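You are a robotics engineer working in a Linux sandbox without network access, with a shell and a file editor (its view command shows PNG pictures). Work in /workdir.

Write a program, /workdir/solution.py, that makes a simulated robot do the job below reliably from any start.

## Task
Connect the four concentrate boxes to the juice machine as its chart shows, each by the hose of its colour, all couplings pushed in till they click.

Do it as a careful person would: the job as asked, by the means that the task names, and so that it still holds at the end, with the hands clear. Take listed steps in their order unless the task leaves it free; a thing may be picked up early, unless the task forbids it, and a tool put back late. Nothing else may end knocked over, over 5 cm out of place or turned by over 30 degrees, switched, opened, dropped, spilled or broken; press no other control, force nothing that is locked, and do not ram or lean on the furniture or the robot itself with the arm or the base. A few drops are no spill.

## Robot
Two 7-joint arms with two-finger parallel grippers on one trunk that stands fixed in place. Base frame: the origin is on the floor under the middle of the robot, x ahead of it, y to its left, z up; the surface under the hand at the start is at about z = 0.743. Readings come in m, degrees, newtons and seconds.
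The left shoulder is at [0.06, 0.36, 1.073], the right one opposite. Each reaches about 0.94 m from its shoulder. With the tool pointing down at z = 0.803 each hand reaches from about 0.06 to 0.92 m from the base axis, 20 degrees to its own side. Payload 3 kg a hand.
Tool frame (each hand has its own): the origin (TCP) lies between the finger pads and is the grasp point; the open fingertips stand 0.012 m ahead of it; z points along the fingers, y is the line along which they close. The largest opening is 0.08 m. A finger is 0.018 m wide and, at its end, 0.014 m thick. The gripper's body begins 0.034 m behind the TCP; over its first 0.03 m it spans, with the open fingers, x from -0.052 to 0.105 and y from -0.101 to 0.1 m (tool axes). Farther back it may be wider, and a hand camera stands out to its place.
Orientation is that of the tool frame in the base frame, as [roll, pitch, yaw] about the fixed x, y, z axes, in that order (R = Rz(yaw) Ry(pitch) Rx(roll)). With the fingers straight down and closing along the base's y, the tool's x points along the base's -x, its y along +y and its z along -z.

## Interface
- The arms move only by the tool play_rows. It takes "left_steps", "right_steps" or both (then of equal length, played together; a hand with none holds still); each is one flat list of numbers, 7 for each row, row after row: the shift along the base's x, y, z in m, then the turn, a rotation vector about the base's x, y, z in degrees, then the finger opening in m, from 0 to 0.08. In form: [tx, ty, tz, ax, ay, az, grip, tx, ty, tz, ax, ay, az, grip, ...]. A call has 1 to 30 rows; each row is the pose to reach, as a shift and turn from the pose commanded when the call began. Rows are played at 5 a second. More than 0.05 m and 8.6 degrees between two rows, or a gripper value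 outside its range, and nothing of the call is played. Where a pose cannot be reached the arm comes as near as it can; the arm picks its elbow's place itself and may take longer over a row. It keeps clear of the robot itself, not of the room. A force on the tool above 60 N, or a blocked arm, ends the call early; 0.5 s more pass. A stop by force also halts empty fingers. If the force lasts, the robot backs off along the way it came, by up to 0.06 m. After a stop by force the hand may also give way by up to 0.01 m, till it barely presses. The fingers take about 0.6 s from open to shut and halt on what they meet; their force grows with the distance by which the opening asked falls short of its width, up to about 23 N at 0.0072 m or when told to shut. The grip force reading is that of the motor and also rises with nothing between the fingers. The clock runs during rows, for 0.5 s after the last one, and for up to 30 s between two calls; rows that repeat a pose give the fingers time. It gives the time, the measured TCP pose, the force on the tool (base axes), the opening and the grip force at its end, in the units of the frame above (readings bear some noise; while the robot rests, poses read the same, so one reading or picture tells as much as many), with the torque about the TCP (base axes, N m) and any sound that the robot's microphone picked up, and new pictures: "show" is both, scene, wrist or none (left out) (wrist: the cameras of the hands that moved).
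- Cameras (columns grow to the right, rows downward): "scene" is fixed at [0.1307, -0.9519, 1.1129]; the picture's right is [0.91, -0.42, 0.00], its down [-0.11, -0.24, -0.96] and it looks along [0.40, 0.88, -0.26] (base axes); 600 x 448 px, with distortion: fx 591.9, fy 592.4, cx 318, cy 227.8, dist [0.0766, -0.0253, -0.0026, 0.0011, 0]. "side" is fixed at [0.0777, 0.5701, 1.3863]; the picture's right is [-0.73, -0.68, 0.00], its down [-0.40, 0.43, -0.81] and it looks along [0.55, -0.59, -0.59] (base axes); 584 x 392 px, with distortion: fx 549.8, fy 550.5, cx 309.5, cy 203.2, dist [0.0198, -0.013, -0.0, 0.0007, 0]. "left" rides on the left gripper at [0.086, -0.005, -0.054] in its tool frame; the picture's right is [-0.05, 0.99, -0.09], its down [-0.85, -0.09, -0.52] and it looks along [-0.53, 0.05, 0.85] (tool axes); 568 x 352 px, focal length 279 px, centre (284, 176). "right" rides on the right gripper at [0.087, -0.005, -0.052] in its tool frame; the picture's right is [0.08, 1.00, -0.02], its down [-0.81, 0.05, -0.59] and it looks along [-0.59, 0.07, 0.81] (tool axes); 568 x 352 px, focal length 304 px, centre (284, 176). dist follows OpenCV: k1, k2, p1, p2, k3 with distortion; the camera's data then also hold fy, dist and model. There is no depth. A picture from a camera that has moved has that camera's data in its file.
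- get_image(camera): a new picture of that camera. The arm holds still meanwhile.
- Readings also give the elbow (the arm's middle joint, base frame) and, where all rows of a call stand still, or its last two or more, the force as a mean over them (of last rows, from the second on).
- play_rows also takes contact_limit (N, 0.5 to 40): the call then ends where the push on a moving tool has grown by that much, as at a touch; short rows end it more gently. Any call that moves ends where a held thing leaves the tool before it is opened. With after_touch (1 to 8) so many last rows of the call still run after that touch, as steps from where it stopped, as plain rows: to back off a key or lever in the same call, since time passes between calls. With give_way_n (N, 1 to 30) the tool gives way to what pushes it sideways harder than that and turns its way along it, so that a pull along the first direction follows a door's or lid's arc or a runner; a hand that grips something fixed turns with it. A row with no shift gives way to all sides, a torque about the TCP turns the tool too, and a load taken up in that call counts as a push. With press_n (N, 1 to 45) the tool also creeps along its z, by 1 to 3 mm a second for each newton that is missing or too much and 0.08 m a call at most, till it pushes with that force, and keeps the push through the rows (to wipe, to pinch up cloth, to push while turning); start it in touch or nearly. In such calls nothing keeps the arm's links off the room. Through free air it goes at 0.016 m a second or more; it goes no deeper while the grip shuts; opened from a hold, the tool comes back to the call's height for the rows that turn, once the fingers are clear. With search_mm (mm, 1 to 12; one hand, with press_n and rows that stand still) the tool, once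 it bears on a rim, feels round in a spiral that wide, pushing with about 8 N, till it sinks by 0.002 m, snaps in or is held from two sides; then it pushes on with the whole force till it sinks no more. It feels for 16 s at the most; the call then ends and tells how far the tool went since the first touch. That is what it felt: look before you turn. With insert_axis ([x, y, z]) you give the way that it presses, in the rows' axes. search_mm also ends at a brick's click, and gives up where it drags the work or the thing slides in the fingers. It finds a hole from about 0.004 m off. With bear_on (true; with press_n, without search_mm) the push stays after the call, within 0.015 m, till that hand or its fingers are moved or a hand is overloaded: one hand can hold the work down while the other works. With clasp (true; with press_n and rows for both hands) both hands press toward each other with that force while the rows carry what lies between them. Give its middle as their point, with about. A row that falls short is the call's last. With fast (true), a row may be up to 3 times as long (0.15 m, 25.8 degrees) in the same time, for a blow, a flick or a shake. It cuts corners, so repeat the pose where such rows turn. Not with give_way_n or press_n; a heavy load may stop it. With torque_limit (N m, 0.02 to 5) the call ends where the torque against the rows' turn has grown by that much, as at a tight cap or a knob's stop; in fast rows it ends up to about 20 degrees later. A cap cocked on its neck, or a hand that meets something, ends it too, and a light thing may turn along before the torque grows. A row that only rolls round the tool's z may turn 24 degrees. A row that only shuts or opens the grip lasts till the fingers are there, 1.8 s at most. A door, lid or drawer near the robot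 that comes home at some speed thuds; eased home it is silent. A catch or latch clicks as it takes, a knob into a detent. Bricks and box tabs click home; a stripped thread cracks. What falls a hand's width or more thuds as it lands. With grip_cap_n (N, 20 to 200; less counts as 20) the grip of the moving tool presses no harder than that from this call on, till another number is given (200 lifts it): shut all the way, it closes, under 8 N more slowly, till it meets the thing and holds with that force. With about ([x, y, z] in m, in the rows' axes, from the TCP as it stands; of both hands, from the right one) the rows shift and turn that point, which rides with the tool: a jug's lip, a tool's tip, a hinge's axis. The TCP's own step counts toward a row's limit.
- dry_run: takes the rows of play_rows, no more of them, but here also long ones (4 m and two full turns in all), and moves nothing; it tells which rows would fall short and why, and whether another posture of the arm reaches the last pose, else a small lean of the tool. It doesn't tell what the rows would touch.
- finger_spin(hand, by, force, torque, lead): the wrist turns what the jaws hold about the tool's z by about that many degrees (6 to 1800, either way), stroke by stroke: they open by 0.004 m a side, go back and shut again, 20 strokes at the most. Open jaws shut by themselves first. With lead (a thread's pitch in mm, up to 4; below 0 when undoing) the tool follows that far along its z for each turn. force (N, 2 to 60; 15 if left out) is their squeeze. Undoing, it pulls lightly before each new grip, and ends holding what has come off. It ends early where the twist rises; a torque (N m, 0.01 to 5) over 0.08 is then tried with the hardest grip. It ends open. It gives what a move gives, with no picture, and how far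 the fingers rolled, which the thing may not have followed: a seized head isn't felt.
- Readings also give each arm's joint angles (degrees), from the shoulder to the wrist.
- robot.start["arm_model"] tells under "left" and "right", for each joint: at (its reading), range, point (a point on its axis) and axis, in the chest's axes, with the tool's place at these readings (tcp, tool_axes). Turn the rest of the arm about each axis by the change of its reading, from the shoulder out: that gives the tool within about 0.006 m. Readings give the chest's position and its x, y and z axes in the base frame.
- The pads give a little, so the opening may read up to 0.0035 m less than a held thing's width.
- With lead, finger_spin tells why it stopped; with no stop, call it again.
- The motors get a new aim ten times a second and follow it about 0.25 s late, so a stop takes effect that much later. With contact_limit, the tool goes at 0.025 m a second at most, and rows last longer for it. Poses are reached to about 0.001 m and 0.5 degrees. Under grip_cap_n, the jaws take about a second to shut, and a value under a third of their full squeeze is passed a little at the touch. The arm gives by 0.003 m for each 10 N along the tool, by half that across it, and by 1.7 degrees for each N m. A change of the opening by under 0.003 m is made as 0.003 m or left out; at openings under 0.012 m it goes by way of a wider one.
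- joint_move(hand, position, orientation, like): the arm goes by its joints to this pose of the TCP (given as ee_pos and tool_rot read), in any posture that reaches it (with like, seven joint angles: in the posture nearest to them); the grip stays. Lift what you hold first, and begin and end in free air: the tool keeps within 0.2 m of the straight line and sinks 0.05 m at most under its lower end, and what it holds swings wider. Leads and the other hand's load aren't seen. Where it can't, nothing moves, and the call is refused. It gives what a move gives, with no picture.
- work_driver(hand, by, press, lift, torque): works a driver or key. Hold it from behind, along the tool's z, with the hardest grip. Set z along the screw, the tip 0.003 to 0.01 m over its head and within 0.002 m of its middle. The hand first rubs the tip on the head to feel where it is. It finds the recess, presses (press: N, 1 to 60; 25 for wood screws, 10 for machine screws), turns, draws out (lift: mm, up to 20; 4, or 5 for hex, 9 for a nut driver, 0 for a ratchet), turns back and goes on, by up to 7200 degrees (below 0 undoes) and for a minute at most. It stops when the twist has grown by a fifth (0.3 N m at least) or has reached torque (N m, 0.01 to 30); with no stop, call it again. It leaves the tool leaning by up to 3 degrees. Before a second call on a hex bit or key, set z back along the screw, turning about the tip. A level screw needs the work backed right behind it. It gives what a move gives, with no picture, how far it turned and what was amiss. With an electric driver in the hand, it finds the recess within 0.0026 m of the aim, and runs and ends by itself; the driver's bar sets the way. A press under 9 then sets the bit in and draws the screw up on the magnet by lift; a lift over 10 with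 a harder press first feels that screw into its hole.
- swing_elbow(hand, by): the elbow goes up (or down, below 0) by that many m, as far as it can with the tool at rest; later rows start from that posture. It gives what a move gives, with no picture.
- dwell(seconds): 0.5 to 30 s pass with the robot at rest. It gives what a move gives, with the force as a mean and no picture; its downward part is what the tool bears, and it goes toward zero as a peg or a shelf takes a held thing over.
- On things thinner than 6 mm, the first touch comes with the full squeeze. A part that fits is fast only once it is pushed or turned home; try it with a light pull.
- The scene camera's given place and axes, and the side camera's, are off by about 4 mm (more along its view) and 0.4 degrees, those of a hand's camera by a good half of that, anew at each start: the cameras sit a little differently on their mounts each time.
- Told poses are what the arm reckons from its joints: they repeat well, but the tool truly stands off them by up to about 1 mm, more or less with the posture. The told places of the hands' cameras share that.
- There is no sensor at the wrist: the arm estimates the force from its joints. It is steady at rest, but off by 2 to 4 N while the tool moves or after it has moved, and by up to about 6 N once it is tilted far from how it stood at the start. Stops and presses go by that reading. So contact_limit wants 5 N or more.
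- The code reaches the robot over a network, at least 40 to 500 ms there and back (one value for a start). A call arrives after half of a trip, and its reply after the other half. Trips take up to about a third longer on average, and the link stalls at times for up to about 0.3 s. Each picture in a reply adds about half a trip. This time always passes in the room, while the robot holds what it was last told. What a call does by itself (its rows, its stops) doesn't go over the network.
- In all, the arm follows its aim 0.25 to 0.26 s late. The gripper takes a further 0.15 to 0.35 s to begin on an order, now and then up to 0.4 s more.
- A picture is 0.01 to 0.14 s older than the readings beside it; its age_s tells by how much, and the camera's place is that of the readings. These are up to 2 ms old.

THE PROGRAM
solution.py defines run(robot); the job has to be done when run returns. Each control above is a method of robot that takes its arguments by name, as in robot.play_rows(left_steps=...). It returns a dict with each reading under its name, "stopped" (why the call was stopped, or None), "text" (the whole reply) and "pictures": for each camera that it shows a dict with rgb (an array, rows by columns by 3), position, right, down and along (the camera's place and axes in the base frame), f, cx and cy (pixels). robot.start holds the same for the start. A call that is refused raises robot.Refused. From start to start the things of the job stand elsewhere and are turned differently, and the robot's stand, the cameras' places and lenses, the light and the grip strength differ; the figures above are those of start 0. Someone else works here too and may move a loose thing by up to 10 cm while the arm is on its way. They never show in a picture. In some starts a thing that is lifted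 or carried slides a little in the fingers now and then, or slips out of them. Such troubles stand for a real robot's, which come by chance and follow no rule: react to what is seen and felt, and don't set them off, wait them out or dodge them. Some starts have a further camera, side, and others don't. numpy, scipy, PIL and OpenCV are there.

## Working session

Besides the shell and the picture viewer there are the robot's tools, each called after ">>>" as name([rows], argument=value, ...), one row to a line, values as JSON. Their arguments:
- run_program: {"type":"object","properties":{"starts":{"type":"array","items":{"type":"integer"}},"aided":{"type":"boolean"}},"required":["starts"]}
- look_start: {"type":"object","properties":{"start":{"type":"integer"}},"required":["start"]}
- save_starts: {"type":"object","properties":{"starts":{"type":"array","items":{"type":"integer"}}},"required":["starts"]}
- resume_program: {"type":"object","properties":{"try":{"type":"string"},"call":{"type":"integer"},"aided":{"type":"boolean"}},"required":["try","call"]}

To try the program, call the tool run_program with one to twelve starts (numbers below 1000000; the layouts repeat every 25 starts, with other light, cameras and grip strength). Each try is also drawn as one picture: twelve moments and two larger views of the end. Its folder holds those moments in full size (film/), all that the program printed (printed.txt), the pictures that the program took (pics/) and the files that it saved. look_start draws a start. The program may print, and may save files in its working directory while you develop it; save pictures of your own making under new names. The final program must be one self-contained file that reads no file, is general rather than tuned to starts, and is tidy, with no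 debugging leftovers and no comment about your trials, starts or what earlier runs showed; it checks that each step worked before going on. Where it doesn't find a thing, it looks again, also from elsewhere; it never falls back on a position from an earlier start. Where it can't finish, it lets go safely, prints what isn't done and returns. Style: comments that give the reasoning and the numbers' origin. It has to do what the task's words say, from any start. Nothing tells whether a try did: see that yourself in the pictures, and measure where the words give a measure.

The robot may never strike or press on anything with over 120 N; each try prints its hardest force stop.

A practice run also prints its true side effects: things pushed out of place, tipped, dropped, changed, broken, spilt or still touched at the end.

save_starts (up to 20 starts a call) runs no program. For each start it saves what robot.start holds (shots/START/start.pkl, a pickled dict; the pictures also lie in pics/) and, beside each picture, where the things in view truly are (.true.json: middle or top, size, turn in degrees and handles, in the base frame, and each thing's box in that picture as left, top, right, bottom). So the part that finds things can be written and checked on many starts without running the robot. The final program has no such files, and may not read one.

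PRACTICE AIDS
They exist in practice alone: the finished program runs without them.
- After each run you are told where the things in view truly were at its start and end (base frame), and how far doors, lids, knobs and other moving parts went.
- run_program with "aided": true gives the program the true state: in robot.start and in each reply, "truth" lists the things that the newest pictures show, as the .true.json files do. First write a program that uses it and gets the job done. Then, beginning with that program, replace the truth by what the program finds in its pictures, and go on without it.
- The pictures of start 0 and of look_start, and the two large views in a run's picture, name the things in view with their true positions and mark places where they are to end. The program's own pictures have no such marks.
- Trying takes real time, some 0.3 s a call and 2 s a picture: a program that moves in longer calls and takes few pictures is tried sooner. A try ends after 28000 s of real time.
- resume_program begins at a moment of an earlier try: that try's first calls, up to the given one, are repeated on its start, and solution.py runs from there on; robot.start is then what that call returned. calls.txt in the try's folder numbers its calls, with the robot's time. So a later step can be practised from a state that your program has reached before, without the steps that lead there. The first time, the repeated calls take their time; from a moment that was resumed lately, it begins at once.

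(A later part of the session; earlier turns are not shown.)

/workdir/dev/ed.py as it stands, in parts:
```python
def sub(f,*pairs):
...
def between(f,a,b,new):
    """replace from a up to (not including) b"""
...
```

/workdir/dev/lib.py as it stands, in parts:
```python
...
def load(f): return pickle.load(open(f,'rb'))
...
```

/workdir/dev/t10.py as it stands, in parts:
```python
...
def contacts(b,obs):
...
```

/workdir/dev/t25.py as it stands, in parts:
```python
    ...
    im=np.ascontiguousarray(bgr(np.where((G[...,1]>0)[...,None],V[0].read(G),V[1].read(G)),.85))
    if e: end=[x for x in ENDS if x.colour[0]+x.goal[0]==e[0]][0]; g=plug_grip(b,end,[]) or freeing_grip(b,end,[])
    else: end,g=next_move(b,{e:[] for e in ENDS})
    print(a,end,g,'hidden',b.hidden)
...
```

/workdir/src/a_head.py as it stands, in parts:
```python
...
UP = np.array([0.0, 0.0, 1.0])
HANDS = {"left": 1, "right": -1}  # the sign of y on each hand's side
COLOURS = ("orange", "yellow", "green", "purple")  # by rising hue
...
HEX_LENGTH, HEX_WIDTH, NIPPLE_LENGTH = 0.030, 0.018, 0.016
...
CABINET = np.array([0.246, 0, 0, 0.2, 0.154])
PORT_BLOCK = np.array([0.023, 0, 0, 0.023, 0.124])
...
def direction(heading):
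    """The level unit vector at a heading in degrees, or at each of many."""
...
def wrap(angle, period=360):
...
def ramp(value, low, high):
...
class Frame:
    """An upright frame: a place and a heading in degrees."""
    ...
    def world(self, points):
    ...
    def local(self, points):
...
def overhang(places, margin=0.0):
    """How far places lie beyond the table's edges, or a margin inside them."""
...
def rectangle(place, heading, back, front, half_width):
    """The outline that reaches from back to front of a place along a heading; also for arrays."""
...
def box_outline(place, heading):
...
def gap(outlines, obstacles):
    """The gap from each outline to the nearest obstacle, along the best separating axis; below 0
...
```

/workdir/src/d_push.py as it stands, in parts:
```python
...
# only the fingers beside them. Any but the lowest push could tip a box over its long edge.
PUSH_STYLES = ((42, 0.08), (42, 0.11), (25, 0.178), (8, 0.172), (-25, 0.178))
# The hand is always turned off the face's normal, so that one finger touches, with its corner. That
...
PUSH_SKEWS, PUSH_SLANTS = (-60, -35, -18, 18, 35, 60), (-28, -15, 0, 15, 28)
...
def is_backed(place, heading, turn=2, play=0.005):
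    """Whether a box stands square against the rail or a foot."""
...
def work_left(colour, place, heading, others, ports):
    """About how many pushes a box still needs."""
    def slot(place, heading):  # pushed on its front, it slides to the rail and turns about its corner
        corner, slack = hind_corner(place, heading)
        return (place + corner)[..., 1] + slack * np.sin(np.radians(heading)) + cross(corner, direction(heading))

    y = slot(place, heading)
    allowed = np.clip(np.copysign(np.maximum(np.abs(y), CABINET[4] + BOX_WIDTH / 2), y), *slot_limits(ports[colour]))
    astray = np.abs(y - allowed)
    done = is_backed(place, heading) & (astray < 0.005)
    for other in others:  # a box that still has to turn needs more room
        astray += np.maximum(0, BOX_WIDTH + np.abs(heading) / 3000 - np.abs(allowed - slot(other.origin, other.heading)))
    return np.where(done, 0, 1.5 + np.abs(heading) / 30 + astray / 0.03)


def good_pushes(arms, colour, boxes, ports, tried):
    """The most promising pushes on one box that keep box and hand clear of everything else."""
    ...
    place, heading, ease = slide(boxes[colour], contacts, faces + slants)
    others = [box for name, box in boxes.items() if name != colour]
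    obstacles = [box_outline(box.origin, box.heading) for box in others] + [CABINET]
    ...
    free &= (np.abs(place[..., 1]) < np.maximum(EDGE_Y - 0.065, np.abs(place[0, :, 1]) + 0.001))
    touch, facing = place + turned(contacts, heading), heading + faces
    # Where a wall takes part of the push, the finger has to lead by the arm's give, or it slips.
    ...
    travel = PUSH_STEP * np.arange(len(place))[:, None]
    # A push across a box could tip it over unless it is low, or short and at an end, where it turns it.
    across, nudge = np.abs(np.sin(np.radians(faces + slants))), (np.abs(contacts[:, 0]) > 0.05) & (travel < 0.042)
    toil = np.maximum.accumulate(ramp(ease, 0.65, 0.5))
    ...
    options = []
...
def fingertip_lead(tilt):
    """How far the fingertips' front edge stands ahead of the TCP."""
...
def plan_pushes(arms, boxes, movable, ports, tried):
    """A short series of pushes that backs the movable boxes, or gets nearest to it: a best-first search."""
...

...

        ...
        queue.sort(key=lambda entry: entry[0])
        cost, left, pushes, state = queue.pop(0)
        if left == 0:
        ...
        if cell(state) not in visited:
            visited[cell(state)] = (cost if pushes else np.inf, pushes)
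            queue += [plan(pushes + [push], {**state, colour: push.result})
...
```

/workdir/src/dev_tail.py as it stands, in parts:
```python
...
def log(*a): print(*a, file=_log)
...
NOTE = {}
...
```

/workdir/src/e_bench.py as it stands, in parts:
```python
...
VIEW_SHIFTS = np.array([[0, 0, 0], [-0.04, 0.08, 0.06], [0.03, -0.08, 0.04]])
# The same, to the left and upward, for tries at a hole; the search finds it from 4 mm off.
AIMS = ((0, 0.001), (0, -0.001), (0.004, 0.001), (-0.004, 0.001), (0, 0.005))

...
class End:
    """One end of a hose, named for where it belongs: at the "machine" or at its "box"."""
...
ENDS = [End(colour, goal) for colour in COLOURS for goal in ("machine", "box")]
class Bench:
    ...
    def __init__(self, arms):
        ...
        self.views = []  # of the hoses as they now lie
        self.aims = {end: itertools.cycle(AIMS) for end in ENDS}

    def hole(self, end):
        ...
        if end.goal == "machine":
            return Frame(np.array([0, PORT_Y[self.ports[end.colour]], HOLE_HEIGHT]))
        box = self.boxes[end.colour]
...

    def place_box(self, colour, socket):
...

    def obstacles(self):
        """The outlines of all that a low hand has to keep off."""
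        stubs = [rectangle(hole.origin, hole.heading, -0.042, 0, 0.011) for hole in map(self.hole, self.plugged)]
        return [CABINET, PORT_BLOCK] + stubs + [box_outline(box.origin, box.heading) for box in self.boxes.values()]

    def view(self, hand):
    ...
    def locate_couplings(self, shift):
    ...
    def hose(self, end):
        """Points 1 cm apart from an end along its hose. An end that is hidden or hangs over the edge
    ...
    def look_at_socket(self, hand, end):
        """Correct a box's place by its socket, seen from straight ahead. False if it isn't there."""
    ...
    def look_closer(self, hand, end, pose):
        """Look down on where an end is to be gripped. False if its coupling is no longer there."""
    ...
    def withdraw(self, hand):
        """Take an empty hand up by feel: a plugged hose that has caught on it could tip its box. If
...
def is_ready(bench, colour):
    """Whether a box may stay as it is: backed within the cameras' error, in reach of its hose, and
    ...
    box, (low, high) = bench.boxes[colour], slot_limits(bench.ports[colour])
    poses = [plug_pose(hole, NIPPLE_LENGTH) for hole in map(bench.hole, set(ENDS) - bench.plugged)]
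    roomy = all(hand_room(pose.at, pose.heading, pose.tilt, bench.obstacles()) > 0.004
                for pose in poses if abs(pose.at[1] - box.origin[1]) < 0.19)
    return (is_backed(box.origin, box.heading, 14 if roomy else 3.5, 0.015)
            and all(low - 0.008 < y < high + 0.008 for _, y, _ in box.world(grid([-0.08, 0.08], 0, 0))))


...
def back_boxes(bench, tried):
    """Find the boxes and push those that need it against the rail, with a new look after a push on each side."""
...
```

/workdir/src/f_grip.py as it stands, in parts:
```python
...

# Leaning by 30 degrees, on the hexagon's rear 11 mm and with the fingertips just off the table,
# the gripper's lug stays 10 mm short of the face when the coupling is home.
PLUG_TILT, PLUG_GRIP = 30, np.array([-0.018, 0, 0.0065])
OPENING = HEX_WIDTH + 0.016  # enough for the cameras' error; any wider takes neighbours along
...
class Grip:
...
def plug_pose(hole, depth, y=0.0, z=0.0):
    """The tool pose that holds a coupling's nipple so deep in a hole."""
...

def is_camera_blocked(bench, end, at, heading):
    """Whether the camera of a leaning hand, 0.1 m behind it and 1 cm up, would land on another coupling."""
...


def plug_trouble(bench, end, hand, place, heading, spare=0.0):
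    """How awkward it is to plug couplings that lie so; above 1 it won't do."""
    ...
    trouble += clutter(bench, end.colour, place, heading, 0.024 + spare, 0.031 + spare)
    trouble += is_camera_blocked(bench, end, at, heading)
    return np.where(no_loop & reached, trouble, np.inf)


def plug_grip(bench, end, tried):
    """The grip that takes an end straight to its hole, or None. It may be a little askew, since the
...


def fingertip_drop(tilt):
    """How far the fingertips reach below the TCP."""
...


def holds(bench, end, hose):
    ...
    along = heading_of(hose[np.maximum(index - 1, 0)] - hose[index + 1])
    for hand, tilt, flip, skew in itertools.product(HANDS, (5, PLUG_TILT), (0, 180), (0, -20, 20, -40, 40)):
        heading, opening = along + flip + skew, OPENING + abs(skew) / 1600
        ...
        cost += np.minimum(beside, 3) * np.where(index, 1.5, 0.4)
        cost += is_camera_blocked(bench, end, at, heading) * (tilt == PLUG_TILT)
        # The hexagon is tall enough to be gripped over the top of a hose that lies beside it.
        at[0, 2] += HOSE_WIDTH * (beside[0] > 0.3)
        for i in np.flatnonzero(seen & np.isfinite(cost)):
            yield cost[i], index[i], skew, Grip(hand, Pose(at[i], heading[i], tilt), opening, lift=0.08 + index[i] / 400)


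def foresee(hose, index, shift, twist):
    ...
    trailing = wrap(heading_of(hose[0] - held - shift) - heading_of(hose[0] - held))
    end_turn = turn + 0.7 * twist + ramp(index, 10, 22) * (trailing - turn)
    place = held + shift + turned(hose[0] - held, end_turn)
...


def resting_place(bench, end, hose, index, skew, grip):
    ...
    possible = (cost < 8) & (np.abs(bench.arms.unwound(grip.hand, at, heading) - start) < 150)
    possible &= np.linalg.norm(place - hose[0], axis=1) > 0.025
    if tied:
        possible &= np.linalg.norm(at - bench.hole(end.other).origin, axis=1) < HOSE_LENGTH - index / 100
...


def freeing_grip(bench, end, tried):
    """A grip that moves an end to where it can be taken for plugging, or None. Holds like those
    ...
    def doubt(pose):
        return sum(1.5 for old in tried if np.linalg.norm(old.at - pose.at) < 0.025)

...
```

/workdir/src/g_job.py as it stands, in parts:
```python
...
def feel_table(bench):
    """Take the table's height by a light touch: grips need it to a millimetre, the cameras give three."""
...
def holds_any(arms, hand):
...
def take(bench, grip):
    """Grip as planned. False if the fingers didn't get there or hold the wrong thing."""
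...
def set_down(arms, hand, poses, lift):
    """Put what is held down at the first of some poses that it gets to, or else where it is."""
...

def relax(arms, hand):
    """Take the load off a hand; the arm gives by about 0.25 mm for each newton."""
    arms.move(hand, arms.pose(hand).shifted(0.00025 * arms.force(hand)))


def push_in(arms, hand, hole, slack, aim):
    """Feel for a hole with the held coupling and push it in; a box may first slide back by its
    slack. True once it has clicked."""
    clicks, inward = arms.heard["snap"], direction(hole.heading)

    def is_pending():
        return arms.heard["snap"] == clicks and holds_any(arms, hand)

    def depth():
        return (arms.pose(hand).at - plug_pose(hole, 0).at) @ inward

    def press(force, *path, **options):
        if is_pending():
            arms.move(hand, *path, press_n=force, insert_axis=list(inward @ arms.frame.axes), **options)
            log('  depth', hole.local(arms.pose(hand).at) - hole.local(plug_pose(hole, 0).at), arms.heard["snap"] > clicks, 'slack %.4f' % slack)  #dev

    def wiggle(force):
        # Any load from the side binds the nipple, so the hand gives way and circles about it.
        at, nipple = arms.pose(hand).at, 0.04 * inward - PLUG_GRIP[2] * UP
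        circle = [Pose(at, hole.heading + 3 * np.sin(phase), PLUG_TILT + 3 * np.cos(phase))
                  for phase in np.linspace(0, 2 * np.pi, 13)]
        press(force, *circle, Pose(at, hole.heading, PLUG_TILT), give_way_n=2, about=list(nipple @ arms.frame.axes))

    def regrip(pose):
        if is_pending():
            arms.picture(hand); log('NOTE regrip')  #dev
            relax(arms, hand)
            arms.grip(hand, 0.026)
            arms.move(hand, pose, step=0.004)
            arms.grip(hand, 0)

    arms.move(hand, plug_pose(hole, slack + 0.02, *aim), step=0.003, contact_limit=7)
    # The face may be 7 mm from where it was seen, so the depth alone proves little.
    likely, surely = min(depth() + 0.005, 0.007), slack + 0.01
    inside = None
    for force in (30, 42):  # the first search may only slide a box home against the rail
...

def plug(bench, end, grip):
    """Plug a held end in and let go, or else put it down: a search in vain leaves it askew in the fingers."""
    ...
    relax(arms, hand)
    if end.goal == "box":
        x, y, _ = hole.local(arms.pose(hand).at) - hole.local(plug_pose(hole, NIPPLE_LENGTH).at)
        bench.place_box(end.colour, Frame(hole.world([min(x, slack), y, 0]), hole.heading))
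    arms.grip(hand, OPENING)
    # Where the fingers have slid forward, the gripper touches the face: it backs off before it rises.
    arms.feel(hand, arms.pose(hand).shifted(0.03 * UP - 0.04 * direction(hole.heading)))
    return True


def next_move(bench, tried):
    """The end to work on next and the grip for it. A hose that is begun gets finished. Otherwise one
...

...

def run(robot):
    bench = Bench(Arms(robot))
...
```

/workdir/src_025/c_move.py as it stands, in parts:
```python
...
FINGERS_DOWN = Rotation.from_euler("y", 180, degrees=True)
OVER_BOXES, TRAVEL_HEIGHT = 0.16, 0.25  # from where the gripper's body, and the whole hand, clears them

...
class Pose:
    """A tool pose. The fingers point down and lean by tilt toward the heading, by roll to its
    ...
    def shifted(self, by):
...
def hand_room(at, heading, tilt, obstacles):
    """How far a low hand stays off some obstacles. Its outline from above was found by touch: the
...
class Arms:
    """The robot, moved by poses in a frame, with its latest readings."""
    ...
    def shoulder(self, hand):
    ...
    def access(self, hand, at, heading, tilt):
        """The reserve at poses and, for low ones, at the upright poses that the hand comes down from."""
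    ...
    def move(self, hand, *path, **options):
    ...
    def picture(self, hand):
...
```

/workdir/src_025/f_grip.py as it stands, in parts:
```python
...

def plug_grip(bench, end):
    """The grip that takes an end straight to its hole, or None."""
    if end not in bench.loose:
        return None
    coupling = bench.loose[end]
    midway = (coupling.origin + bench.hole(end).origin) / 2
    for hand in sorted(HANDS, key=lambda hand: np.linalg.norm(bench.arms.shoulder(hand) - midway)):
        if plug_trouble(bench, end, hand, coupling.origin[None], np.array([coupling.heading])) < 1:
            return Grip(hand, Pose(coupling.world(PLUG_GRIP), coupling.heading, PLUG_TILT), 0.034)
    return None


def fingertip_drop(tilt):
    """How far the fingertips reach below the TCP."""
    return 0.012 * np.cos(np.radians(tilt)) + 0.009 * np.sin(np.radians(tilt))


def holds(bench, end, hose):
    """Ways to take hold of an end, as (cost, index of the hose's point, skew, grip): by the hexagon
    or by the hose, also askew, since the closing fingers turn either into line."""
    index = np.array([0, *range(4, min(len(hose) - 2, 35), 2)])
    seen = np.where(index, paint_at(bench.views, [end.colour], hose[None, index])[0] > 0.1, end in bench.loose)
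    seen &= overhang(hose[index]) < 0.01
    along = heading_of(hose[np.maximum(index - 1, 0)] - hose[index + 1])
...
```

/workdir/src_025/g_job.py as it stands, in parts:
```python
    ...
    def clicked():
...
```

```bash
cd /workdir; cp -r src src_026; cat dev/t10.py dev/lib.py dev/ed.py; sed -n 1,60p dev/replay.py; grep -h -A3 search_mm runs/026_start514/log.txt | head -8 | cut -c1-230
```

```text
# closed-loop pushing on random layouts with a perturbed model of the truth
from lib import *
from scipy.optimize import minimize
B=pickle.load(open('view/boxes.pkl','rb')); K=list(B); ports=dict(zip(COLOURS,(1,2,3,0))); import lib; lib.log=lambda *a:None
C=np.array([[i*.08,j*.0525,0] for i,j in((1,1),(1,-1),(-1,-1),(-1,1))])
def contacts(b,obs):
    out=[]
    for o in obs:
        f=Frame(np.array([*o[:2],0]),o[2])
        for P,fr,h,sg in((b.world(C),f,o[3:],1),(f.world(np.sign(C)*[*o[3:],0]),b,C[0,:2],-1)):
            for p in P:
                l=fr.local(p)[:2]; d=np.abs(l)-h; k=d.argmax()
                if d[k]<0: out.append((p,sg*np.sign(l[k])*fr.axes[k],-d[k]))
    return out
def execute(push,b,obs,R,mu,muf,W):
    # quasi-static steps with a springy arm; the finger's corner sticks up to its friction
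    b=Frame(b.origin.copy(),b.heading); P=push.path
    sk=np.sign(wrap(P[1].heading-heading_of(P[1].at-P[0].at))); face=round(wrap(heading_of(P[1].at-P[0].at)-b.heading)/90)*90
    tips=[(p.at+fingertip_lead(p.tilt)*direction(p.heading)-sk*(push.opening/2+.012)*direction(p.heading+90))*[1,1,0] for p in P]
    tips=np.vstack([np.linspace(a,c,int(np.linalg.norm(c-a)/.001)+2)[1:] for a,c in zip(tips,tips[1:])])
    D,H=(.08,.0525) if face%180==0 else(.0525,.08); u=None; off=np.zeros(3); stop=None; obs=[o for o in obs if gap(box_outline(b.origin,b.heading),[o])<.2]
    for t in tips:
        for it in range(12):
            f=Frame(b.origin,b.heading+face); l=f.local(t+off); dep=l[0]+D
            if dep<=0: u=None; F=np.zeros(3); break
            u=l[1] if u is None else min(max(u,l[1]-muf*dep),l[1]+muf*dep)
            if abs(u)>H: EV.append('off'); return b
            F=5000*np.array([dep,l[1]-u,0])@f.axes; a=f.world([-D,u,0]); v=np.array([F[0],F[1],cross(a-b.origin,F)/R])
            if np.linalg.norm(v)<W: break
            if it%2==0: cs=contacts(b,obs)
            J=[[np.array([q[0],q[1],cross(p-b.origin,q)/R]) for q in(n,np.array([-n[1],n[0],0]))] for p,n,_ in cs]; lam=np.zeros((len(cs),2))
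            for _ in range(12):
                for i in range(len(cs)):
                    for j in(0,1):
                        new=lam[i,j]-J[i][j]@v/(J[i][j]@J[i][j]); new=max(new,0) if j==0 else min(max(new,-mu*lam[i,0]),mu*lam[i,0])
                        v+=J[i][j]*(new-lam[i,j]); lam[i,j]=new
            if np.linalg.norm(v)<W: break
            v*=.0005/np.linalg.norm(v); b=Frame(b.origin+[v[0],v[1],0],b.heading+np.degrees(v[2]/R))
        if np.linalg.norm(F)>30:
            EV.append('stop')
            if stop is not None and np.linalg.norm(a-stop)<.003: break
            stop=a; off=(a-t+off)/2
    return b
EV=[]
WALL=[CABINET,PORT_BLOCK,np.array([RAIL_X+.02,0,0,.02,RAIL_END_Y]),np.array([FOOT_X+.02,0,0,.02,FOOT_END_Y])]
def layout(i):
    r=np.random.default_rng(i); m,bs=B[K[i%len(K)]]
    if i<2*len(K): return m,{c:Frame(b[0].copy(),b[1]) for c,b in bs.items()},r
    bx={}
    for o,n,s in(('orange','green',1),('yellow','purple',-1)):
        while 1:
            bx[o]=Frame(np.array([r.uniform(-.02,.07),s*r.uniform(.385,.48),0]),np.clip(r.normal(0,33),-80,80)); bx[n]=Frame(np.array([r.uniform(0,.07),s*r.uniform(.2,.28),0]),r.normal(0,25))
            ol=[box_outline(bx[c].origin,bx[c].heading) for c in(o,n)]
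            if gap(ol[0],WALL+ol[1:])>.002 and gap(ol[1],WALL)>.002: break
    return m,bx,r
def trial(i):
    m,true,r=layout(i); b=Bench(Arms(FakeRobot)); b.arms.frame=Frame(*m); b.ports=ports; tried=[]
    par=r.uniform(.085,.1),r.uniform(.45,.9),r.uniform(.6,1.1),r.uniform(9,17); bias=r.normal(0,.002,3)*[1,1,0]
    im=np.full((170,600,3),255,np.uint8); px=lambda p:(int(300-p[1]*480),int(100-p[0]*480))
    def draw(b,c,t=1): cv2.polylines(im,[np.array([px(q) for q in b.world(C)])],True,c,t)
    cv2.line(im,px((.162,.46)),px((.162,-.46)),(0,0,0)); cv2.rectangle(im,px((.049,.154)),px((.3,-.154)),(0,0,0)); cv2.putText(im,'%d %s'%(i,K[i%len(K)]),(260,20),0,.5,(0,0,0))
    for c in true: draw(true[c],BGR[c],2)
    def see(): b.boxes={c:Frame(t.origin+bias+r.normal(0,.0007,3)*[1,1,0],t.heading+r.normal(0,.7)) for c,t in true.items()}
    def push(_,p):
        true[p.colour]=execute(p,true[p.colour],WALL+[box_outline(t.origin,t.heading) for c,t in true.items() if c!=p.colour],*par)
        draw(true[p.colour],BGR[p.colour]); cv2.polylines(im,[np.array([px(q.at) for q in p.path])],False,(255,0,0)); cv2.putText(im,str(len(tried)+1),px(p.path[0].at),0,.4,(0,0,0))
    b.locate_boxes=see; lib.do_push=push; back_boxes(b,tried)
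    bad=['%s %.3f %.3f %d'%(c,*true[c].origin[:2],true[c].heading) for c in true if not is_ready(b,c)]
    ev=EV.count('stop'),EV.count('off'); EV.clear(); return i,len(tried),bad,im,ev
if __name__=='__main__':
    from multiprocessing import Pool
    ids=range(*map(int,sys.argv[1].split(':'))) if ':' in sys.argv[1] else list(map(int,sys.argv[1:]))
    res=Pool(2).map(trial,ids,1); print('pushes',np.mean([n for _,n,*_ in res]),'failed',sum(bool(r[2]) for r in res),'of',len(res))
    print('stops, skids',np.mean([r[4] for r in res],0))
    for i,n,bad,im,_ in res:
        if bad or n>10: print(i,K[i%len(K)],n,bad)
    ims=[r[3] for r in res if r[2] or r[1]>10][:12]
    if ims: mont(ims,'view/b.png',2,1)
import sys; sys.path.insert(0,"dev")
from data import *
for f in sorted(glob.glob('src/[a-z]_*.py')): exec(compile(open(f).read(),f,'exec'))
exec(''.join(l for l in open('src/dev_tail.py') if '__repr__' in l))
from mont import mont
log=print; NOTE={}
np.set_printoptions(precision=4, suppress=True, linewidth=200)
BGR=dict(zip(COLOURS,((0,110,255),(0,210,210),(0,170,0),(200,0,160))))
class FakeRobot: start=pickle.load(open('shots/0/start.pkl','rb'))
def load(f): return pickle.load(open(f,'rb'))
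def bgr(rgb,g=.7): return cv2.cvtColor(np.uint8(255*(np.clip(np.asarray(rgb),0,255)/255)**g),cv2.COLOR_RGB2BGR)
def sub(f,*pairs):
    f='src/'+f if '/' not in f else f
    s=open(f).read()
    for a,b in zip(pairs[::2],pairs[1::2]):
        assert s.count(a)==1,(f,a,s.count(a)); s=s.replace(a,b)
    open(f,'w').write(s)
def between(f,a,b,new):
    """replace from a up to (not including) b"""
    f='src/'+f; s=open(f).read(); assert s.count(a)==1,(a,s.count(a)); i=s.index(a); j=s.index(b,i+len(a)) if b else len(s)
    open(f,'w').write(s[:i]+new+s[j:])
# rebuild the bench at each decision of a try
from lib import *
import re,lib
def stages(run):
    d='runs/'+run; pics=[]; st=[]; plugged=set()
    E=lambda w:End(*w.split('/'))
    for l in open(d+'/log.txt'):
        m=re.search(r'picture (p\d+_\w+)',l)
        if m: pics.append(m[1])
        if l.startswith('ports'): ports={c:int(i) for c,i in re.findall(r"'(\w+)': np.int64\((\d)",l)}
        if l.startswith('NEXT'): st.append(dict(d=d,pics=pics[-2:],plugged=set(plugged),end=None if 'None' in l[:10] else E(l.split()[1]),line=l.strip(),ports=ports,grip=None,fail=False))
        if l.startswith('GRIP'): st[-1]['grip']=l.strip(); st[-1]['close']=pics[-1]
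        if l.startswith('take failed'): st[-1]['fail']=True
        if l.startswith('plug') and 'CLICK' in l: plugged.add(E(l.split()[1]))
    return st
def bench_at(s):
    P=[load(f"{s['d']}/{p}.pkl") for p in s['pics']]; n=P[1]['note']; b=Bench(Arms(FakeRobot)); b.arms.frame=Frame(*n['machine']); b.ports=s['ports']
    b.casts=n['casts']; b.offsets=n.get('offsets',b.offsets); b.boxes={c:Frame(*v) for c,v in n['boxes'].items()}; b.clicked=set(s['plugged'])
    b.overview=lambda *a:[View(p['pic'],b.arms.frame,b.casts[h],b.offsets[h]) for p,h in zip(P,HANDS)]
    old=lib.log; lib.log=lambda *a:None; b.locate_couplings(0); lib.log=old; b.truth=P[0]['truth']+P[1]['truth'] if P[0]['truth'] else None
    return b
  c151 t617.1 r [-0.0416 -0.2584  0.0556] 4 27 0 F [-2.3, 0.2, -0.3] g 0.0172 J 11 24 -15 -25  {'press_n': 18, 'search_mm': 6} it sank and bears again, or is held from two sides; the comm ['the right tool went since the first touc
  depth [ 0.0147  0.0053 -0.0009] False slack 0.0035
  c152 t620.8 r [-0.0385 -0.2524  0.0574] 0 28 0 F [-27.4, 0.3, -0.7] g 0.0172 J 6 28 -14 -21 MISS 0.007 {'press_n': 30, 'give_way_n': 2}  
  depth [0.0181 0.011  0.0009] False slack 0.0035
--
  c186 t753.4 r [-0.0404  0.0869  0.0574] 0 30 0 F [-1.9, 1.2, -1.1] g 0.0172 J -33 25 6 26  {'press_n': 18, 'search_mm': 6} it sank and bears again, or is held from two sides; the comm ['the right tool went since the first touch:
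  depth [ 0.0086 -0.0001  0.0009] False slack 0.0000
  c187 t757.0 r [-0.0363  0.0857  0.0563] 0 29 2 F [-25.2, 2.5, -5.8] g 0.0172 J -29 23 5 25 MISS 0.004 {'press_n': 30, 'give_way_n': 2}  
```

```bash
cd /workdir; cat > dev/t27.py <<'E'
# plans for the boxes of 416 at several stages
from lib import *
import time
n=load('runs/026_start416/p010_right.pkl')['note']; a=Arms(FakeRobot); a.frame=Frame(*n['machine']); ports=dict(zip(COLOURS,(1,2,3,0)))
F=lambda x,y,h:Frame(np.array([x,y,0]),h)
rest=dict(purple=F(.071,-.236,-2),yellow=F(.072,-.457,0))
d=lambda p:'%s z%d t%d h%d n%d e%.1f@%.3f,%.3f > %.3f %.3f %.0f'%(p.colour[0],100*p.path[0].at[2],p.path[0].tilt,wrap(p.path[0].heading),len(p.path),p.effort,*p.touch[:2],*p.result.origin[:2],p.result.heading)
print(a.shoulder('left'))
for o,g in ((F(-.012,.445,39),F(.069,.254,-52)),(F(.002,.397,14),F(.069,.254,-52)),(F(.087,.415,4),F(.068,.253,-52)),(F(.094,.412,-1),F(.093,.261,-67))):
    B=dict(rest,orange=o,green=g); print('--')
    for p in list(good_pushes(a,'green',B,ports,[]))[:3]: print('  ',d(p))
    t=time.time(); print(' ; '.join(map(d,plan_pushes(a,B,['orange','green'],ports,[]))),round(time.time()-t))
E
python dev/t27.py
```

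```text
[-0.7616  0.436   0.324 ]
--
   g z8 t42 h20 n7 e1.1@-0.011,0.271 > 0.072 0.262 -57
   g z17 t-25 h-177 n12 e2.2@0.072,0.335 > 0.048 0.247 -40
   g z17 t-25 h-160 n7 e2.2@0.072,0.335 > 0.061 0.250 -48
o z8 t42 h-69 n19 e1.2@0.003,0.525 > 0.004 0.389 22 ; o z8 t42 h3 n24 e1.3@-0.077,0.375 > 0.078 0.427 2 51
--
   g z17 t8 h20 n7 e2.0@-0.011,0.271 > 0.072 0.262 -57
o z17 t8 h-4 n23 e1.9@-0.076,0.378 > 0.081 0.434 1 ; g z17 t-25 h-177 n12 e2.2@0.072,0.335 > 0.048 0.247 -40 ; g z17 t-25 h-164 n12 e2.2@0.034,0.327 > 0.028 0.238 -27 ; g z8 t42 h33 n14 e1.3@-0.059,0.243 > 0.070 0.227 -16 ; g z17 t-25 h-140 n12 e2.2@0.024,0.295 > 0.059 0.210 -2 23
--
   g z8 t42 h20 n7 e1.1@-0.012,0.270 > 0.073 0.260 -57
g z8 t42 h20 n7 e1.1@-0.012,0.270 > 0.073 0.260 -57 3
--
   g z8 t42 h5 n7 e1.2@0.020,0.298 > 0.098 0.268 -72
 1
```

```bash
cd /workdir; cat > /tmp/e.py <<'E'
import sys; sys.path.insert(0,'dev')
from ed import *
sub('d_push.py',
"    return np.where(done, 0, 1.5 + np.abs(heading) / 30 + astray / 0.03)",
"    # Beyond 30 degrees a push on its front may no longer right it, and it takes several short pulls.\n    return np.where(done, 0, 1.5 + np.abs(heading) / 30 + np.maximum(0, np.abs(heading) - 30) / 8 + astray / 0.03)",
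"(np.abs(contacts[:, 0]) > 0.05) & (travel < 0.042)","(np.abs(contacts[:, 0]) > 0.02) & (travel < 0.052)",
"or short and at an end, where it turns it.","or short and off centre, where it turns it.",
"        cost, left, pushes, state = queue.pop(0)","        _, left, pushes, state = queue.pop(0)",
"(cost if pushes else np.inf, pushes)","(left + len(pushes) / 5 if pushes else np.inf, pushes)",
)
E
python /tmp/e.py; python dev/t27.py
```

```text
[-0.7616  0.436   0.324 ]
--
   g z17 t-25 h-177 n14 e2.2@0.072,0.335 > 0.042 0.246 -36
   g z8 t42 h20 n7 e1.1@-0.011,0.271 > 0.072 0.262 -57
   g z11 t42 h20 n7 e1.7@0.009,0.246 > 0.072 0.263 -58
o z17 t-25 h-159 n43 e2.1@0.061,0.482 > -0.143 0.353 0 ; g z17 t-25 h-177 n14 e2.2@0.072,0.335 > 0.042 0.246 -36 ; g z17 t-25 h-161 n14 e2.3@0.048,0.306 > 0.015 0.229 -18 ; g z17 t8 h0 n17 e1.9@-0.072,0.222 > 0.057 0.211 -1 ; o z17 t8 h-17 n48 e2.0@-0.223,0.352 > 0.077 0.354 0 17
--
   g z11 t42 h20 n7 e1.7@0.009,0.246 > 0.072 0.263 -58
   g z17 t8 h20 n7 e2.0@-0.011,0.271 > 0.072 0.262 -57
o z17 t8 h-4 n23 e1.9@-0.076,0.378 > 0.081 0.434 1 ; g z17 t-25 h-177 n14 e2.2@0.072,0.335 > 0.042 0.246 -36 ; g z17 t-25 h-161 n14 e2.3@0.048,0.306 > 0.015 0.229 -18 ; g z8 t42 h0 n17 e1.3@-0.072,0.222 > 0.057 0.211 -1 3
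--
   g z8 t42 h20 n7 e1.1@-0.012,0.270 > 0.073 0.260 -57
   g z11 t42 h20 n7 e1.9@0.008,0.245 > 0.072 0.263 -57
o z8 t42 h-51 n7 e1.1@0.021,0.463 > 0.083 0.407 9 3
--
   g z8 t42 h5 n7 e1.2@0.020,0.298 > 0.098 0.268 -72
 1
```

```bash
cd /workdir; cat > /tmp/t.py <<'E'
import sys; sys.path.insert(0,'dev')
from lib import *
n=load('runs/026_start416/p010_right.pkl')['note']; a=Arms(FakeRobot); a.frame=Frame(*n['machine'])
for touch in ([.072,.335,0],[.091,.311,0]):
  for tilt in (-25,-35):
    for skew in PUSH_SKEWS:
        aim=np.array(-142.+skew); at=np.array(touch)-fingertip_lead(25)*direction(aim)+.178*UP+np.sign(skew)*.014*direction(aim+90)
        print(tilt,skew,'%.3f %.3f %.3f'%(a.access('left',at,aim,tilt),hand_room(at,aim,tilt,[CABINET]),gap(rectangle(at,aim,-.02,.012,.02),[box_outline(np.array([.087,.415,0]),4)])),end=' | ')
    print()
import collections
B=pickle.load(open('view/boxes.pkl','rb'))
for k,(m,bs) in B.items(): print(k,'%.2f %.2f %d'%(*m[0][:2],m[1]),' '.join('%s%d'%(c[0],b[1]) for c,b in bs.items()),end=' | ')
E
python /tmp/t.py
```

```text
-25 -60 -0.001 0.092 -0.004 | -25 -35 0.019 0.091 -0.008 | -25 -18 0.017 0.085 -0.016 | -25 18 -0.032 -0.004 -0.004 | -25 35 -0.054 -0.007 -0.007 | -25 60 -0.087 0.005 -0.009 | 
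-35 -60 -0.001 0.096 -0.004 | -35 -35 0.027 0.091 -0.008 | -35 -18 0.038 0.082 -0.016 | -35 18 -0.022 -0.004 -0.004 | -35 35 -0.051 -0.050 -0.007 | -35 60 -0.099 -0.040 -0.009 | 
-25 -60 -0.010 0.068 0.022 | -25 -35 -0.003 0.067 0.018 | -25 -18 -0.006 0.061 0.010 | -25 18 -0.056 -0.031 0.022 | -25 35 -0.078 -0.031 0.018 | -25 60 -0.111 -0.020 0.016 | 
-35 -60 0.000 0.072 0.022 | -35 -35 0.020 0.067 0.018 | -35 -18 0.015 0.058 0.010 | -35 18 -0.046 -0.034 0.022 | -35 35 -0.076 -0.074 0.018 | -35 60 -0.123 -0.065 0.016 | 
200 0.72 -0.09 5 o39 y-26 g2 p-8 | 202 0.70 -0.23 -7 o33 y-8 g18 p-5 | 204 0.67 0.11 5 o13 y-34 g13 p-20 | 206 0.72 -0.01 0 o60 y-32 g25 p-10 | 208 0.72 0.02 2 o-56 y-77 g3 p7 | 213 0.80 -0.13 0 o25 y12 g1 p-30 | 216 0.80 -0.13 -4 o39 y-45 g-51 p-23 | 218 0.81 -0.20 -6 o-1 y14 g-4 p5 | 219 0.74 -0.06 -4 o46 y-30 g-17 p0 | 220 0.79 0.13 6 o14 y11 g26 p-15 | 222 0.70 -0.05 1 o-29 y-3 g3 p-8 | 224 0.71 -0.07 1 o-45 y-42 g28 p-10 | 301 0.72 -0.11 -5 o40 y39 g15 p0 | 305 0.74 -0.12 -2 o26 y51 g-5 p2 | 307 0.73 -0.04 6 o-7 y7 g9 p-6 | 309 0.70 -0.10 -5 o-5 y3 g15 p-14 | 310 0.70 0.05 3 o-11 y15 g-1 p16 | 311 0.79 -0.03 0 o-6 y9 g18 p0 | 312 0.70 -0.05 -5 o-14 y16 g6 p3 | 314 0.68 -0.08 -2 o28 y-28 g17 p-17 | 315 0.79 -0.03 3 o12 y-25 g18 p9 | 317 0.80 -0.05 5 o1 y0 g17 p-6 | 321 0.77 -0.08 1 o42 y34 g-4 p-16 | 
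```

```bash
cd /workdir; cat > /tmp/e.py <<'E'
import sys; sys.path.insert(0,'dev')
from ed import *
sub('d_push.py',
"(-25, 0.178))","(-34, 0.184))",
"    touch, facing = place + turned","    free &= place[..., 0] > np.minimum(-0.015, place[0, :, 0] - 0.015)  # the hoses lie further forward\n    touch, facing = place + turned",
)
E
python /tmp/e.py; python dev/t27.py; time python dev/t10.py 0:110
```

```text
[-0.7616  0.436   0.324 ]
--
   g z18 t-34 h-177 n14 e2.2@0.072,0.335 > 0.042 0.246 -36
   g z8 t42 h20 n7 e1.1@-0.011,0.271 > 0.072 0.262 -57
   g z11 t42 h20 n7 e1.7@0.009,0.246 > 0.072 0.263 -58
o z8 t42 h-69 n19 e1.2@0.003,0.525 > 0.004 0.389 22 ; o z8 t42 h3 n24 e1.3@-0.077,0.375 > 0.078 0.427 2 ; g z18 t-34 h-177 n14 e2.3@0.091,0.311 > 0.038 0.243 -35 ; g z18 t-34 h-160 n14 e2.3@0.043,0.304 > 0.011 0.227 -16 ; g z8 t42 h1 n17 e1.3@-0.076,0.217 > 0.053 0.210 0 3
--
   g z18 t-34 h-177 n14 e2.3@0.091,0.311 > 0.038 0.243 -35
   g z11 t42 h20 n7 e1.7@0.009,0.246 > 0.072 0.263 -58
   g z17 t8 h20 n7 e2.0@-0.011,0.271 > 0.072 0.262 -57
o z8 t42 h-4 n21 e1.2@-0.084,0.411 > 0.074 0.405 -2 ; g z18 t-34 h158 n14 e2.4@0.091,0.311 > 0.038 0.243 -35 ; g z18 t-34 h-160 n14 e2.3@0.043,0.304 > 0.011 0.227 -16 ; g z8 t42 h1 n17 e1.3@-0.076,0.217 > 0.053 0.210 0 3
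--
   g z18 t-34 h-177 n14 e2.3@0.090,0.310 > 0.037 0.244 -34
   g z8 t42 h20 n7 e1.1@-0.012,0.270 > 0.073 0.260 -57
   g z11 t42 h20 n7 e1.9@0.008,0.245 > 0.072 0.263 -57
g z18 t-34 h-177 n14 e2.3@0.090,0.310 > 0.037 0.244 -34 ; g z18 t-34 h-159 n14 e2.3@0.041,0.305 > 0.010 0.228 -15 ; g z8 t42 h2 n17 e1.2@-0.076,0.216 > 0.054 0.211 1 ; o z8 t42 h-31 n6 e1.2@0.005,0.444 > 0.090 0.420 1 3
--
   g z8 t42 h5 n7 e1.2@0.020,0.298 > 0.098 0.268 -72
 1
pushes 4.663636363636364 failed 0 of 110
stops, skids [0.9091 0.0182]
real	5m33.347s
user	10m55.504s
sys	0m3.035s
```

```bash
cd /workdir; cat > /tmp/e.py <<'E'
import sys; sys.path.insert(0,'dev')
from ed import *
sub('f_grip.py',
"""# Leaning by 30 degrees, on the hexagon's rear 11 mm and with the fingertips just off the table,
# the gripper's lug stays 10 mm short of the face when the coupling is home.
PLUG_TILT, PLUG_GRIP = 30, np.array([-0.018, 0, 0.0065])""",
"""# The pads have to cover half of the hexagon, or it pivots between them. Leaning as far as the table
# lets the camera, the gripper's lug then stays 3 mm short of a box when the coupling is home.
PLUG_TILT, PLUG_GRIP = 30, np.array([-0.011, 0, 0.0065])""",
"    trouble += is_camera_blocked(bench, end, at, heading)\n","    trouble += meets_coupling(bench, end, at, heading, PLUG_TILT, OPENING)\n",
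"        cost += is_camera_blocked(bench, end, at, heading) * (tilt == PLUG_TILT)\n","        cost += 5 * meets_coupling(bench, end, at, heading, tilt, opening)\n",
"lift=0.08 + index[i] / 400)","lift=lift[i])",
"    for hand, tilt, flip, skew in itertools.product(HANDS, (5","    # An end is lifted over the other hoses. A hose's middle stays low: it would kink and hang on a finger.\n    lift = 0.08 - 0.04 * ramp(index, 8, 16)\n    for hand, tilt, flip, skew in itertools.product(HANDS, (5",
"ramp(index, 10, 22)","ramp(index, 8, 18)",
"    possible &= np.linalg.norm(place - hose[0], axis=1) > 0.025\n","    possible &= (np.linalg.norm(place - hose[0], axis=1) > 0.025) & (overhang(at, 0.02) == 0)\n",
"def freeing_grip(bench, end, tried):","def freeing_grip(bench, end):",
"for old in tried if np.linalg.norm(old.at - pose.at) < 0.025","for old in bench.tried[end] if np.linalg.norm(old.at - pose.at) < 0.025",
)
between('f_grip.py','def is_camera_blocked','def plug_trouble','''def meets_coupling(bench, end, at, heading, tilt, opening):
    """Whether the fingers would land on another coupling, or the camera of a leaning hand, which
    rides 0.1 m behind them and 1 cm up."""
    others = [rectangle(coupling.origin, coupling.heading, -HEX_LENGTH / 2, HEX_LENGTH / 2, HEX_WIDTH / 2)
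              for other, coupling in bench.loose.items() if other != end] + [CABINET]
    fingers = gap(rectangle(at, heading, -0.01, 0.014, opening / 2 + 0.014), others)
    camera = gap(rectangle(at, heading, -0.115, -0.085, 0.018), others)
    return (fingers < 0) | (camera < 0) & (tilt == PLUG_TILT)


''')
between('f_grip.py','def plug_grip','def fingertip_drop','''def plug_grip(bench, end):
    """The grip that takes an end straight to its hole, or None. It may be a little askew, since the
    closing fingers turn the coupling into line. One that was tried in vain isn't tried again."""
    def is_new(pose):
        return all(np.linalg.norm(old.at - pose.at) > 0.008 or abs(wrap(old.heading - pose.heading)) > 14
                   for old in bench.tried[end])

    hole = bench.hole(end)
    coupling = bench.loose.get(end, hole)
    midway = (coupling.origin + hole.origin) / 2
    hands = sorted(HANDS, key=lambda hand: np.linalg.norm(bench.arms.shoulder(hand) - midway))
    if end not in bench.loose:
        pose = plug_pose(hole, 0.006)
        return Grip(hands[0], pose, OPENING) if end in bench.half_in and is_new(pose) else None
    for skew, hand in itertools.product((0, -10, 10, -20, 20), hands):
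        pose = Pose(coupling.world(PLUG_GRIP), coupling.heading + skew, PLUG_TILT)
        place = Frame(pose.at, pose.heading).world([-PLUG_GRIP])
        if is_new(pose) and plug_trouble(bench, end, hand, place, np.array([pose.heading]), abs(skew) / 5000) < 1:
            return Grip(hand, pose, OPENING + abs(skew) / 2500)
    return None


''')
sub('e_bench.py',
"AIMS = ((0, 0.001), (0, -0.001), (0.004, 0.001), (-0.004, 0.001), (0, 0.005))",
"AIMS = ((0, 0.0005), (0, -0.003), (0.004, 0), (-0.004, 0), (0, -0.007), (0, 0.004))",
"        self.aims = {end: itertools.cycle(AIMS) for end in ENDS}\n",
"""        self.port_error = 0.0  # how far to the left of where they were seen the ports were felt
        self.aims = {end: itertools.cycle(AIMS) for end in ENDS}
        self.tried = {end: [] for end in ENDS}  # the poses of grips that led to no hole
        self.toil = dict.fromkeys(ENDS, 0)  # one for each move of an end, three for each that failed
""",
"PORT_Y[self.ports[end.colour]], HOLE","PORT_Y[self.ports[end.colour]] + self.port_error, HOLE",
'''    def obstacles(self):
        """The outlines of all that a low hand has to keep off."""
        stubs = [rectangle(hole.origin, hole.heading, -0.042, 0, 0.011) for hole in map(self.hole, self.plugged)]
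        return [CABINET, PORT_BLOCK] + stubs + [box_outline(box.origin, box.heading) for box in self.boxes.values()]
''','''    def tall_things(self):
        return [CABINET, PORT_BLOCK] + [box_outline(box.origin, box.heading) for box in self.boxes.values()]

    def obstacles(self):
        """The outlines of all that a hand on the table has to keep off."""
        stubs = [rectangle(hole.origin, hole.heading, -0.042, 0, 0.011) for hole in map(self.hole, self.plugged)]
        return self.tall_things() + stubs

    def has_room(self, end, depth):
        """Whether a hand can bring an end so deep into its hole."""
        pose = plug_pose(self.hole(end), depth)
        return hand_room(pose.at, pose.heading, pose.tilt, self.tall_things()) > 0
''',
"""    poses = [plug_pose(hole, NIPPLE_LENGTH) for hole in map(bench.hole, set(ENDS) - bench.plugged)]
    roomy = all(hand_room(pose.at, pose.heading, pose.tilt, bench.obstacles()) > 0.004
                for pose in poses if abs(pose.at[1] - box.origin[1]) < 0.19)
    return (is_backed(box.origin, box.heading, 14 if roomy else 3.5, 0.015)
""","""    roomy = all(bench.has_room(end, NIPPLE_LENGTH) for end in set(ENDS) - bench.plugged
                if abs(bench.hole(end).origin[1] - box.origin[1]) < 0.19)
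    return (is_backed(box.origin, box.heading, *((12, 0.01) if roomy else (3.5, 0.007)))
""")
between('g_job.py','def relax','def plug(','''def relax(arms, hand):
    """Take the load off a hand."""
    arms.move(hand, arms.pose(hand).shifted(GIVE * arms.force(hand)))


def push_in(arms, hand, hole, slack, aim):
    """Feel for a hole with the held coupling and push it in; a box may first slide back by its
    slack. True once it has clicked."""
    clicks, inward = arms.heard["snap"], direction(hole.heading)

    def is_pending():
        return arms.heard["snap"] == clicks and holds_any(arms, hand)

    def depth():
        return (arms.pose(hand).at - plug_pose(hole, 0).at) @ inward

    def note():  #dev
        log('  depth', hole.local(arms.pose(hand).at) - hole.local(plug_pose(hole, 0).at), arms.heard["snap"] > clicks, 'slack %.4f' % slack)  #dev

    def wiggle(*forces):
        # The force is set by the arm's give, so the hand can't run on if the coupling yields. Any
        # load from the side binds the nipple, so the hand gives way and circles about it.
        for force in forces:
            if is_pending() and depth() < slack + 2 * NIPPLE_LENGTH:
                at, advance = arms.pose(hand).at, GIVE * max(force + arms.force(hand) @ inward, 6) * inward
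                circle = [Pose(at + advance * (i + 1) / 14, hole.heading + 3 * np.sin(phase), PLUG_TILT + 3 * np.cos(phase))
                          for i, phase in enumerate(np.linspace(0, 2 * np.pi, 13))]
                nipple = (0.033 * inward - PLUG_GRIP[2] * UP) @ arms.frame.axes
                arms.move(hand, *circle, Pose(at + advance, hole.heading, PLUG_TILT), give_way_n=2, about=list(nipple))
                note()  #dev

    def regrip(pose):
        if is_pending():
            arms.picture(hand); log('NOTE regrip')  #dev
            relax(arms, hand)
            arms.grip(hand, 0.026)
            arms.move(hand, pose, step=0.004)
            arms.grip(hand, 0)

    arms.move(hand, plug_pose(hole, slack + 0.02, *aim), step=0.003, contact_limit=7)
    # The face may be 7 mm from where it was seen, so the depth alone proves little.
    likely, surely = min(depth() + 0.007, 0.009), slack + 0.011
    inside = arms.pose(hand)
    for force in (26, 30):  # the first search may only slide a box home against the rail
        if is_pending() and depth() < surely:
            arms.move(hand, hold=11, press_n=18, search_mm=6, insert_axis=list(inward @ arms.frame.axes))
            note()  #dev
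            inside = arms.pose(hand)
        wiggle(force)
    if depth() > likely:
        wiggle(36, 42, 42)
        # The coupling may have slid back between the fingers: push it from behind its hexagon.
        regrip(inside.shifted(-0.023 * inward))
        wiggle(30, 36, 42, 42)
        regrip(inside.shifted(-0.004 * inward))
    if arms.heard["snap"] == clicks:
        arms.picture(hand)  #dev
        arms.move(hand, plug_pose(hole, -0.015), step=0.005)
    return arms.heard["snap"] > clicks


''')
sub('c_move.py',"OVER_BOXES, TRAVEL","GIVE = 0.00025  # how far arm and pads yield to a level push, in m for each N\nOVER_BOXES, TRAVEL")
sub('g_job.py',
"""    if end.goal == "box":
        x, y, _ = hole.local(arms.pose(hand).at) - hole.local(plug_pose(hole, NIPPLE_LENGTH).at)
        bench.place_box(end.colour, Frame(hole.world([min(x, slack), y, 0]), hole.heading))
""","""    x, y, _ = hole.local(arms.pose(hand).at) - hole.local(plug_pose(hole, NIPPLE_LENGTH).at)
    if end.goal == "box":
        bench.place_box(end.colour, Frame(hole.world([min(x, slack), y, 0]), hole.heading))
    else:
        bench.port_error += 0.7 * y  # the nipple's play makes a single reading a little unsure
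""")
between('g_job.py','def next_move','def run(','''def best_grip(bench, end):
    return plug_grip(bench, end) or freeing_grip(bench, end)


def next_move(bench):
    """The end to work on next and the grip for it. A hose that is begun gets finished. Otherwise the
    hindmost comes first, to which plugged hoses would bar the way; once a hand has room behind all,
    one that could fall off the table does. The box's end leads and draws the hose after it, where
    the other end would shove it."""
    def rank(end):
        begun = end.other in bench.plugged
        places = np.array([bench.hose(either)[0] for either in {end, end.other} - bench.plugged])
        setbacks = bench.toil[end] // 9 + (not begun) * (end.goal == "machine")
        setbacks += End(end.colour, "box") not in bench.plugged and not is_ready(bench, end.colour)
        behind = places[:, 0].max()
        return (setbacks, end not in bench.half_in, not begun,
                -max(behind, -0.11), -overhang(places, 0.035).max(), -behind, bench.toil[end])

    def is_open(end):
        return (end not in bench.plugged and bench.toil[end] < 36 and bench.has_room(end, 0.004)
                and {end, end.other} & {*bench.loose, *bench.hidden, *bench.half_in, *bench.plugged})

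    for end in sorted(filter(is_open, ENDS), key=rank):
        grip = best_grip(bench, end)
        if grip:
            return end, grip
    return None, None


def work_on(bench, end, grip, boxes_fresh):
    """Take one end a step further, planned anew after a closer look. False if that went wrong."""
    if not bench.look_closer(grip.hand, end, grip.pose):
        bench.tried[end].append(grip.pose)
        return False
    grip = best_grip(bench, end) or grip
    if end.goal == "box" and end in bench.loose and not grip.set_down:
        if not (bench.look_at_socket(grip.hand, end) or boxes_fresh):
            return False
    log('GRIP', grip)  #dev
    worked = take(bench, grip)
    if not worked:
        log('take failed')  #dev
        bench.tried[end] += [grip.pose] * 3
    elif grip.set_down:
        bench.tried[end].append(grip.pose)
        set_down(bench.arms, grip.hand, [grip.set_down, grip.pose], grip.lift)
    else:
        worked = plug(bench, end, grip)
    bench.arms.grip(grip.hand, grip.opening)
    bench.withdraw(grip.hand)
    return worked


def connect_all(bench):
    pushes, shifts = [], itertools.cycle(VIEW_SHIFTS)
    shift, worked = next(shifts), False
    for turn in range(36):
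        if not worked:  # whatever went wrong, a box may have been moved
            back_boxes(bench, pushes)
        bench.locate_couplings(shift)
        if len(bench.plugged) == len(ENDS):
            return
        if turn == 0:
            feel_table(bench)
        end, grip = next_move(bench)
        log('NEXT', end, grip)  #dev
        if end is None:
            shift, worked = next(shifts), False
            NOTE['idle'] = NOTE.get('idle', 0) + 1  #dev
            if NOTE['idle'] > 3: return  #dev
        else:
            worked = work_on(bench, end, grip, boxes_fresh=not worked)
            bench.toil[end] += 1 if worked else 3


''')
E
python /tmp/e.py; grep -n 'next_move\|plug_grip(\|freeing_grip(' dev/*.py | cut -c1-60; sed -i 's/next_move(b,{e:\[\] for e in ENDS})/next_move(b)/; s/plug_grip(b,end,\[\]) or freeing_grip(b,end,\[\])/best_grip(b,end)/' dev/t25.py dev/t24.py; dev/build.sh; timeout 500 python dev/mock.py 2>&1 | tail -5; python dev/t25.py 026_start503:0 026_start401:0
```

```text
dev/t19.py:10:            if plug_grip(b,e): out.append('ok%
dev/t24.py:9:        e,g=next_move(b,{e:[] for e in ENDS}); 
dev/t25.py:8:    if e: end=[x for x in ENDS if x.colour[0]+x
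dev/t25.py:9:    else: end,g=next_move(b,{e:[] for e in ENDS
dev/t7.py:11:        if not plug_grip(b,e): t0=time.time(); 
1513 solution.py
ok, cut off
  hold 3.98 + 4.25 at 12 skew 40 of 52
026_start503:0 yellow/box left (-0.076 -0.074 0.0154 h-39 t30) -> (-0.286 -0.114 0.0154 h-111 t30) hidden {}
  hold 0.51 + 3.93 at 0 skew 20 of 52
026_start401:0 orange/box left (-0.124 0.258 0.0132 h-55 t5) -> (-0.124 0.358 0.0132 h-106 t5) hidden {}
```

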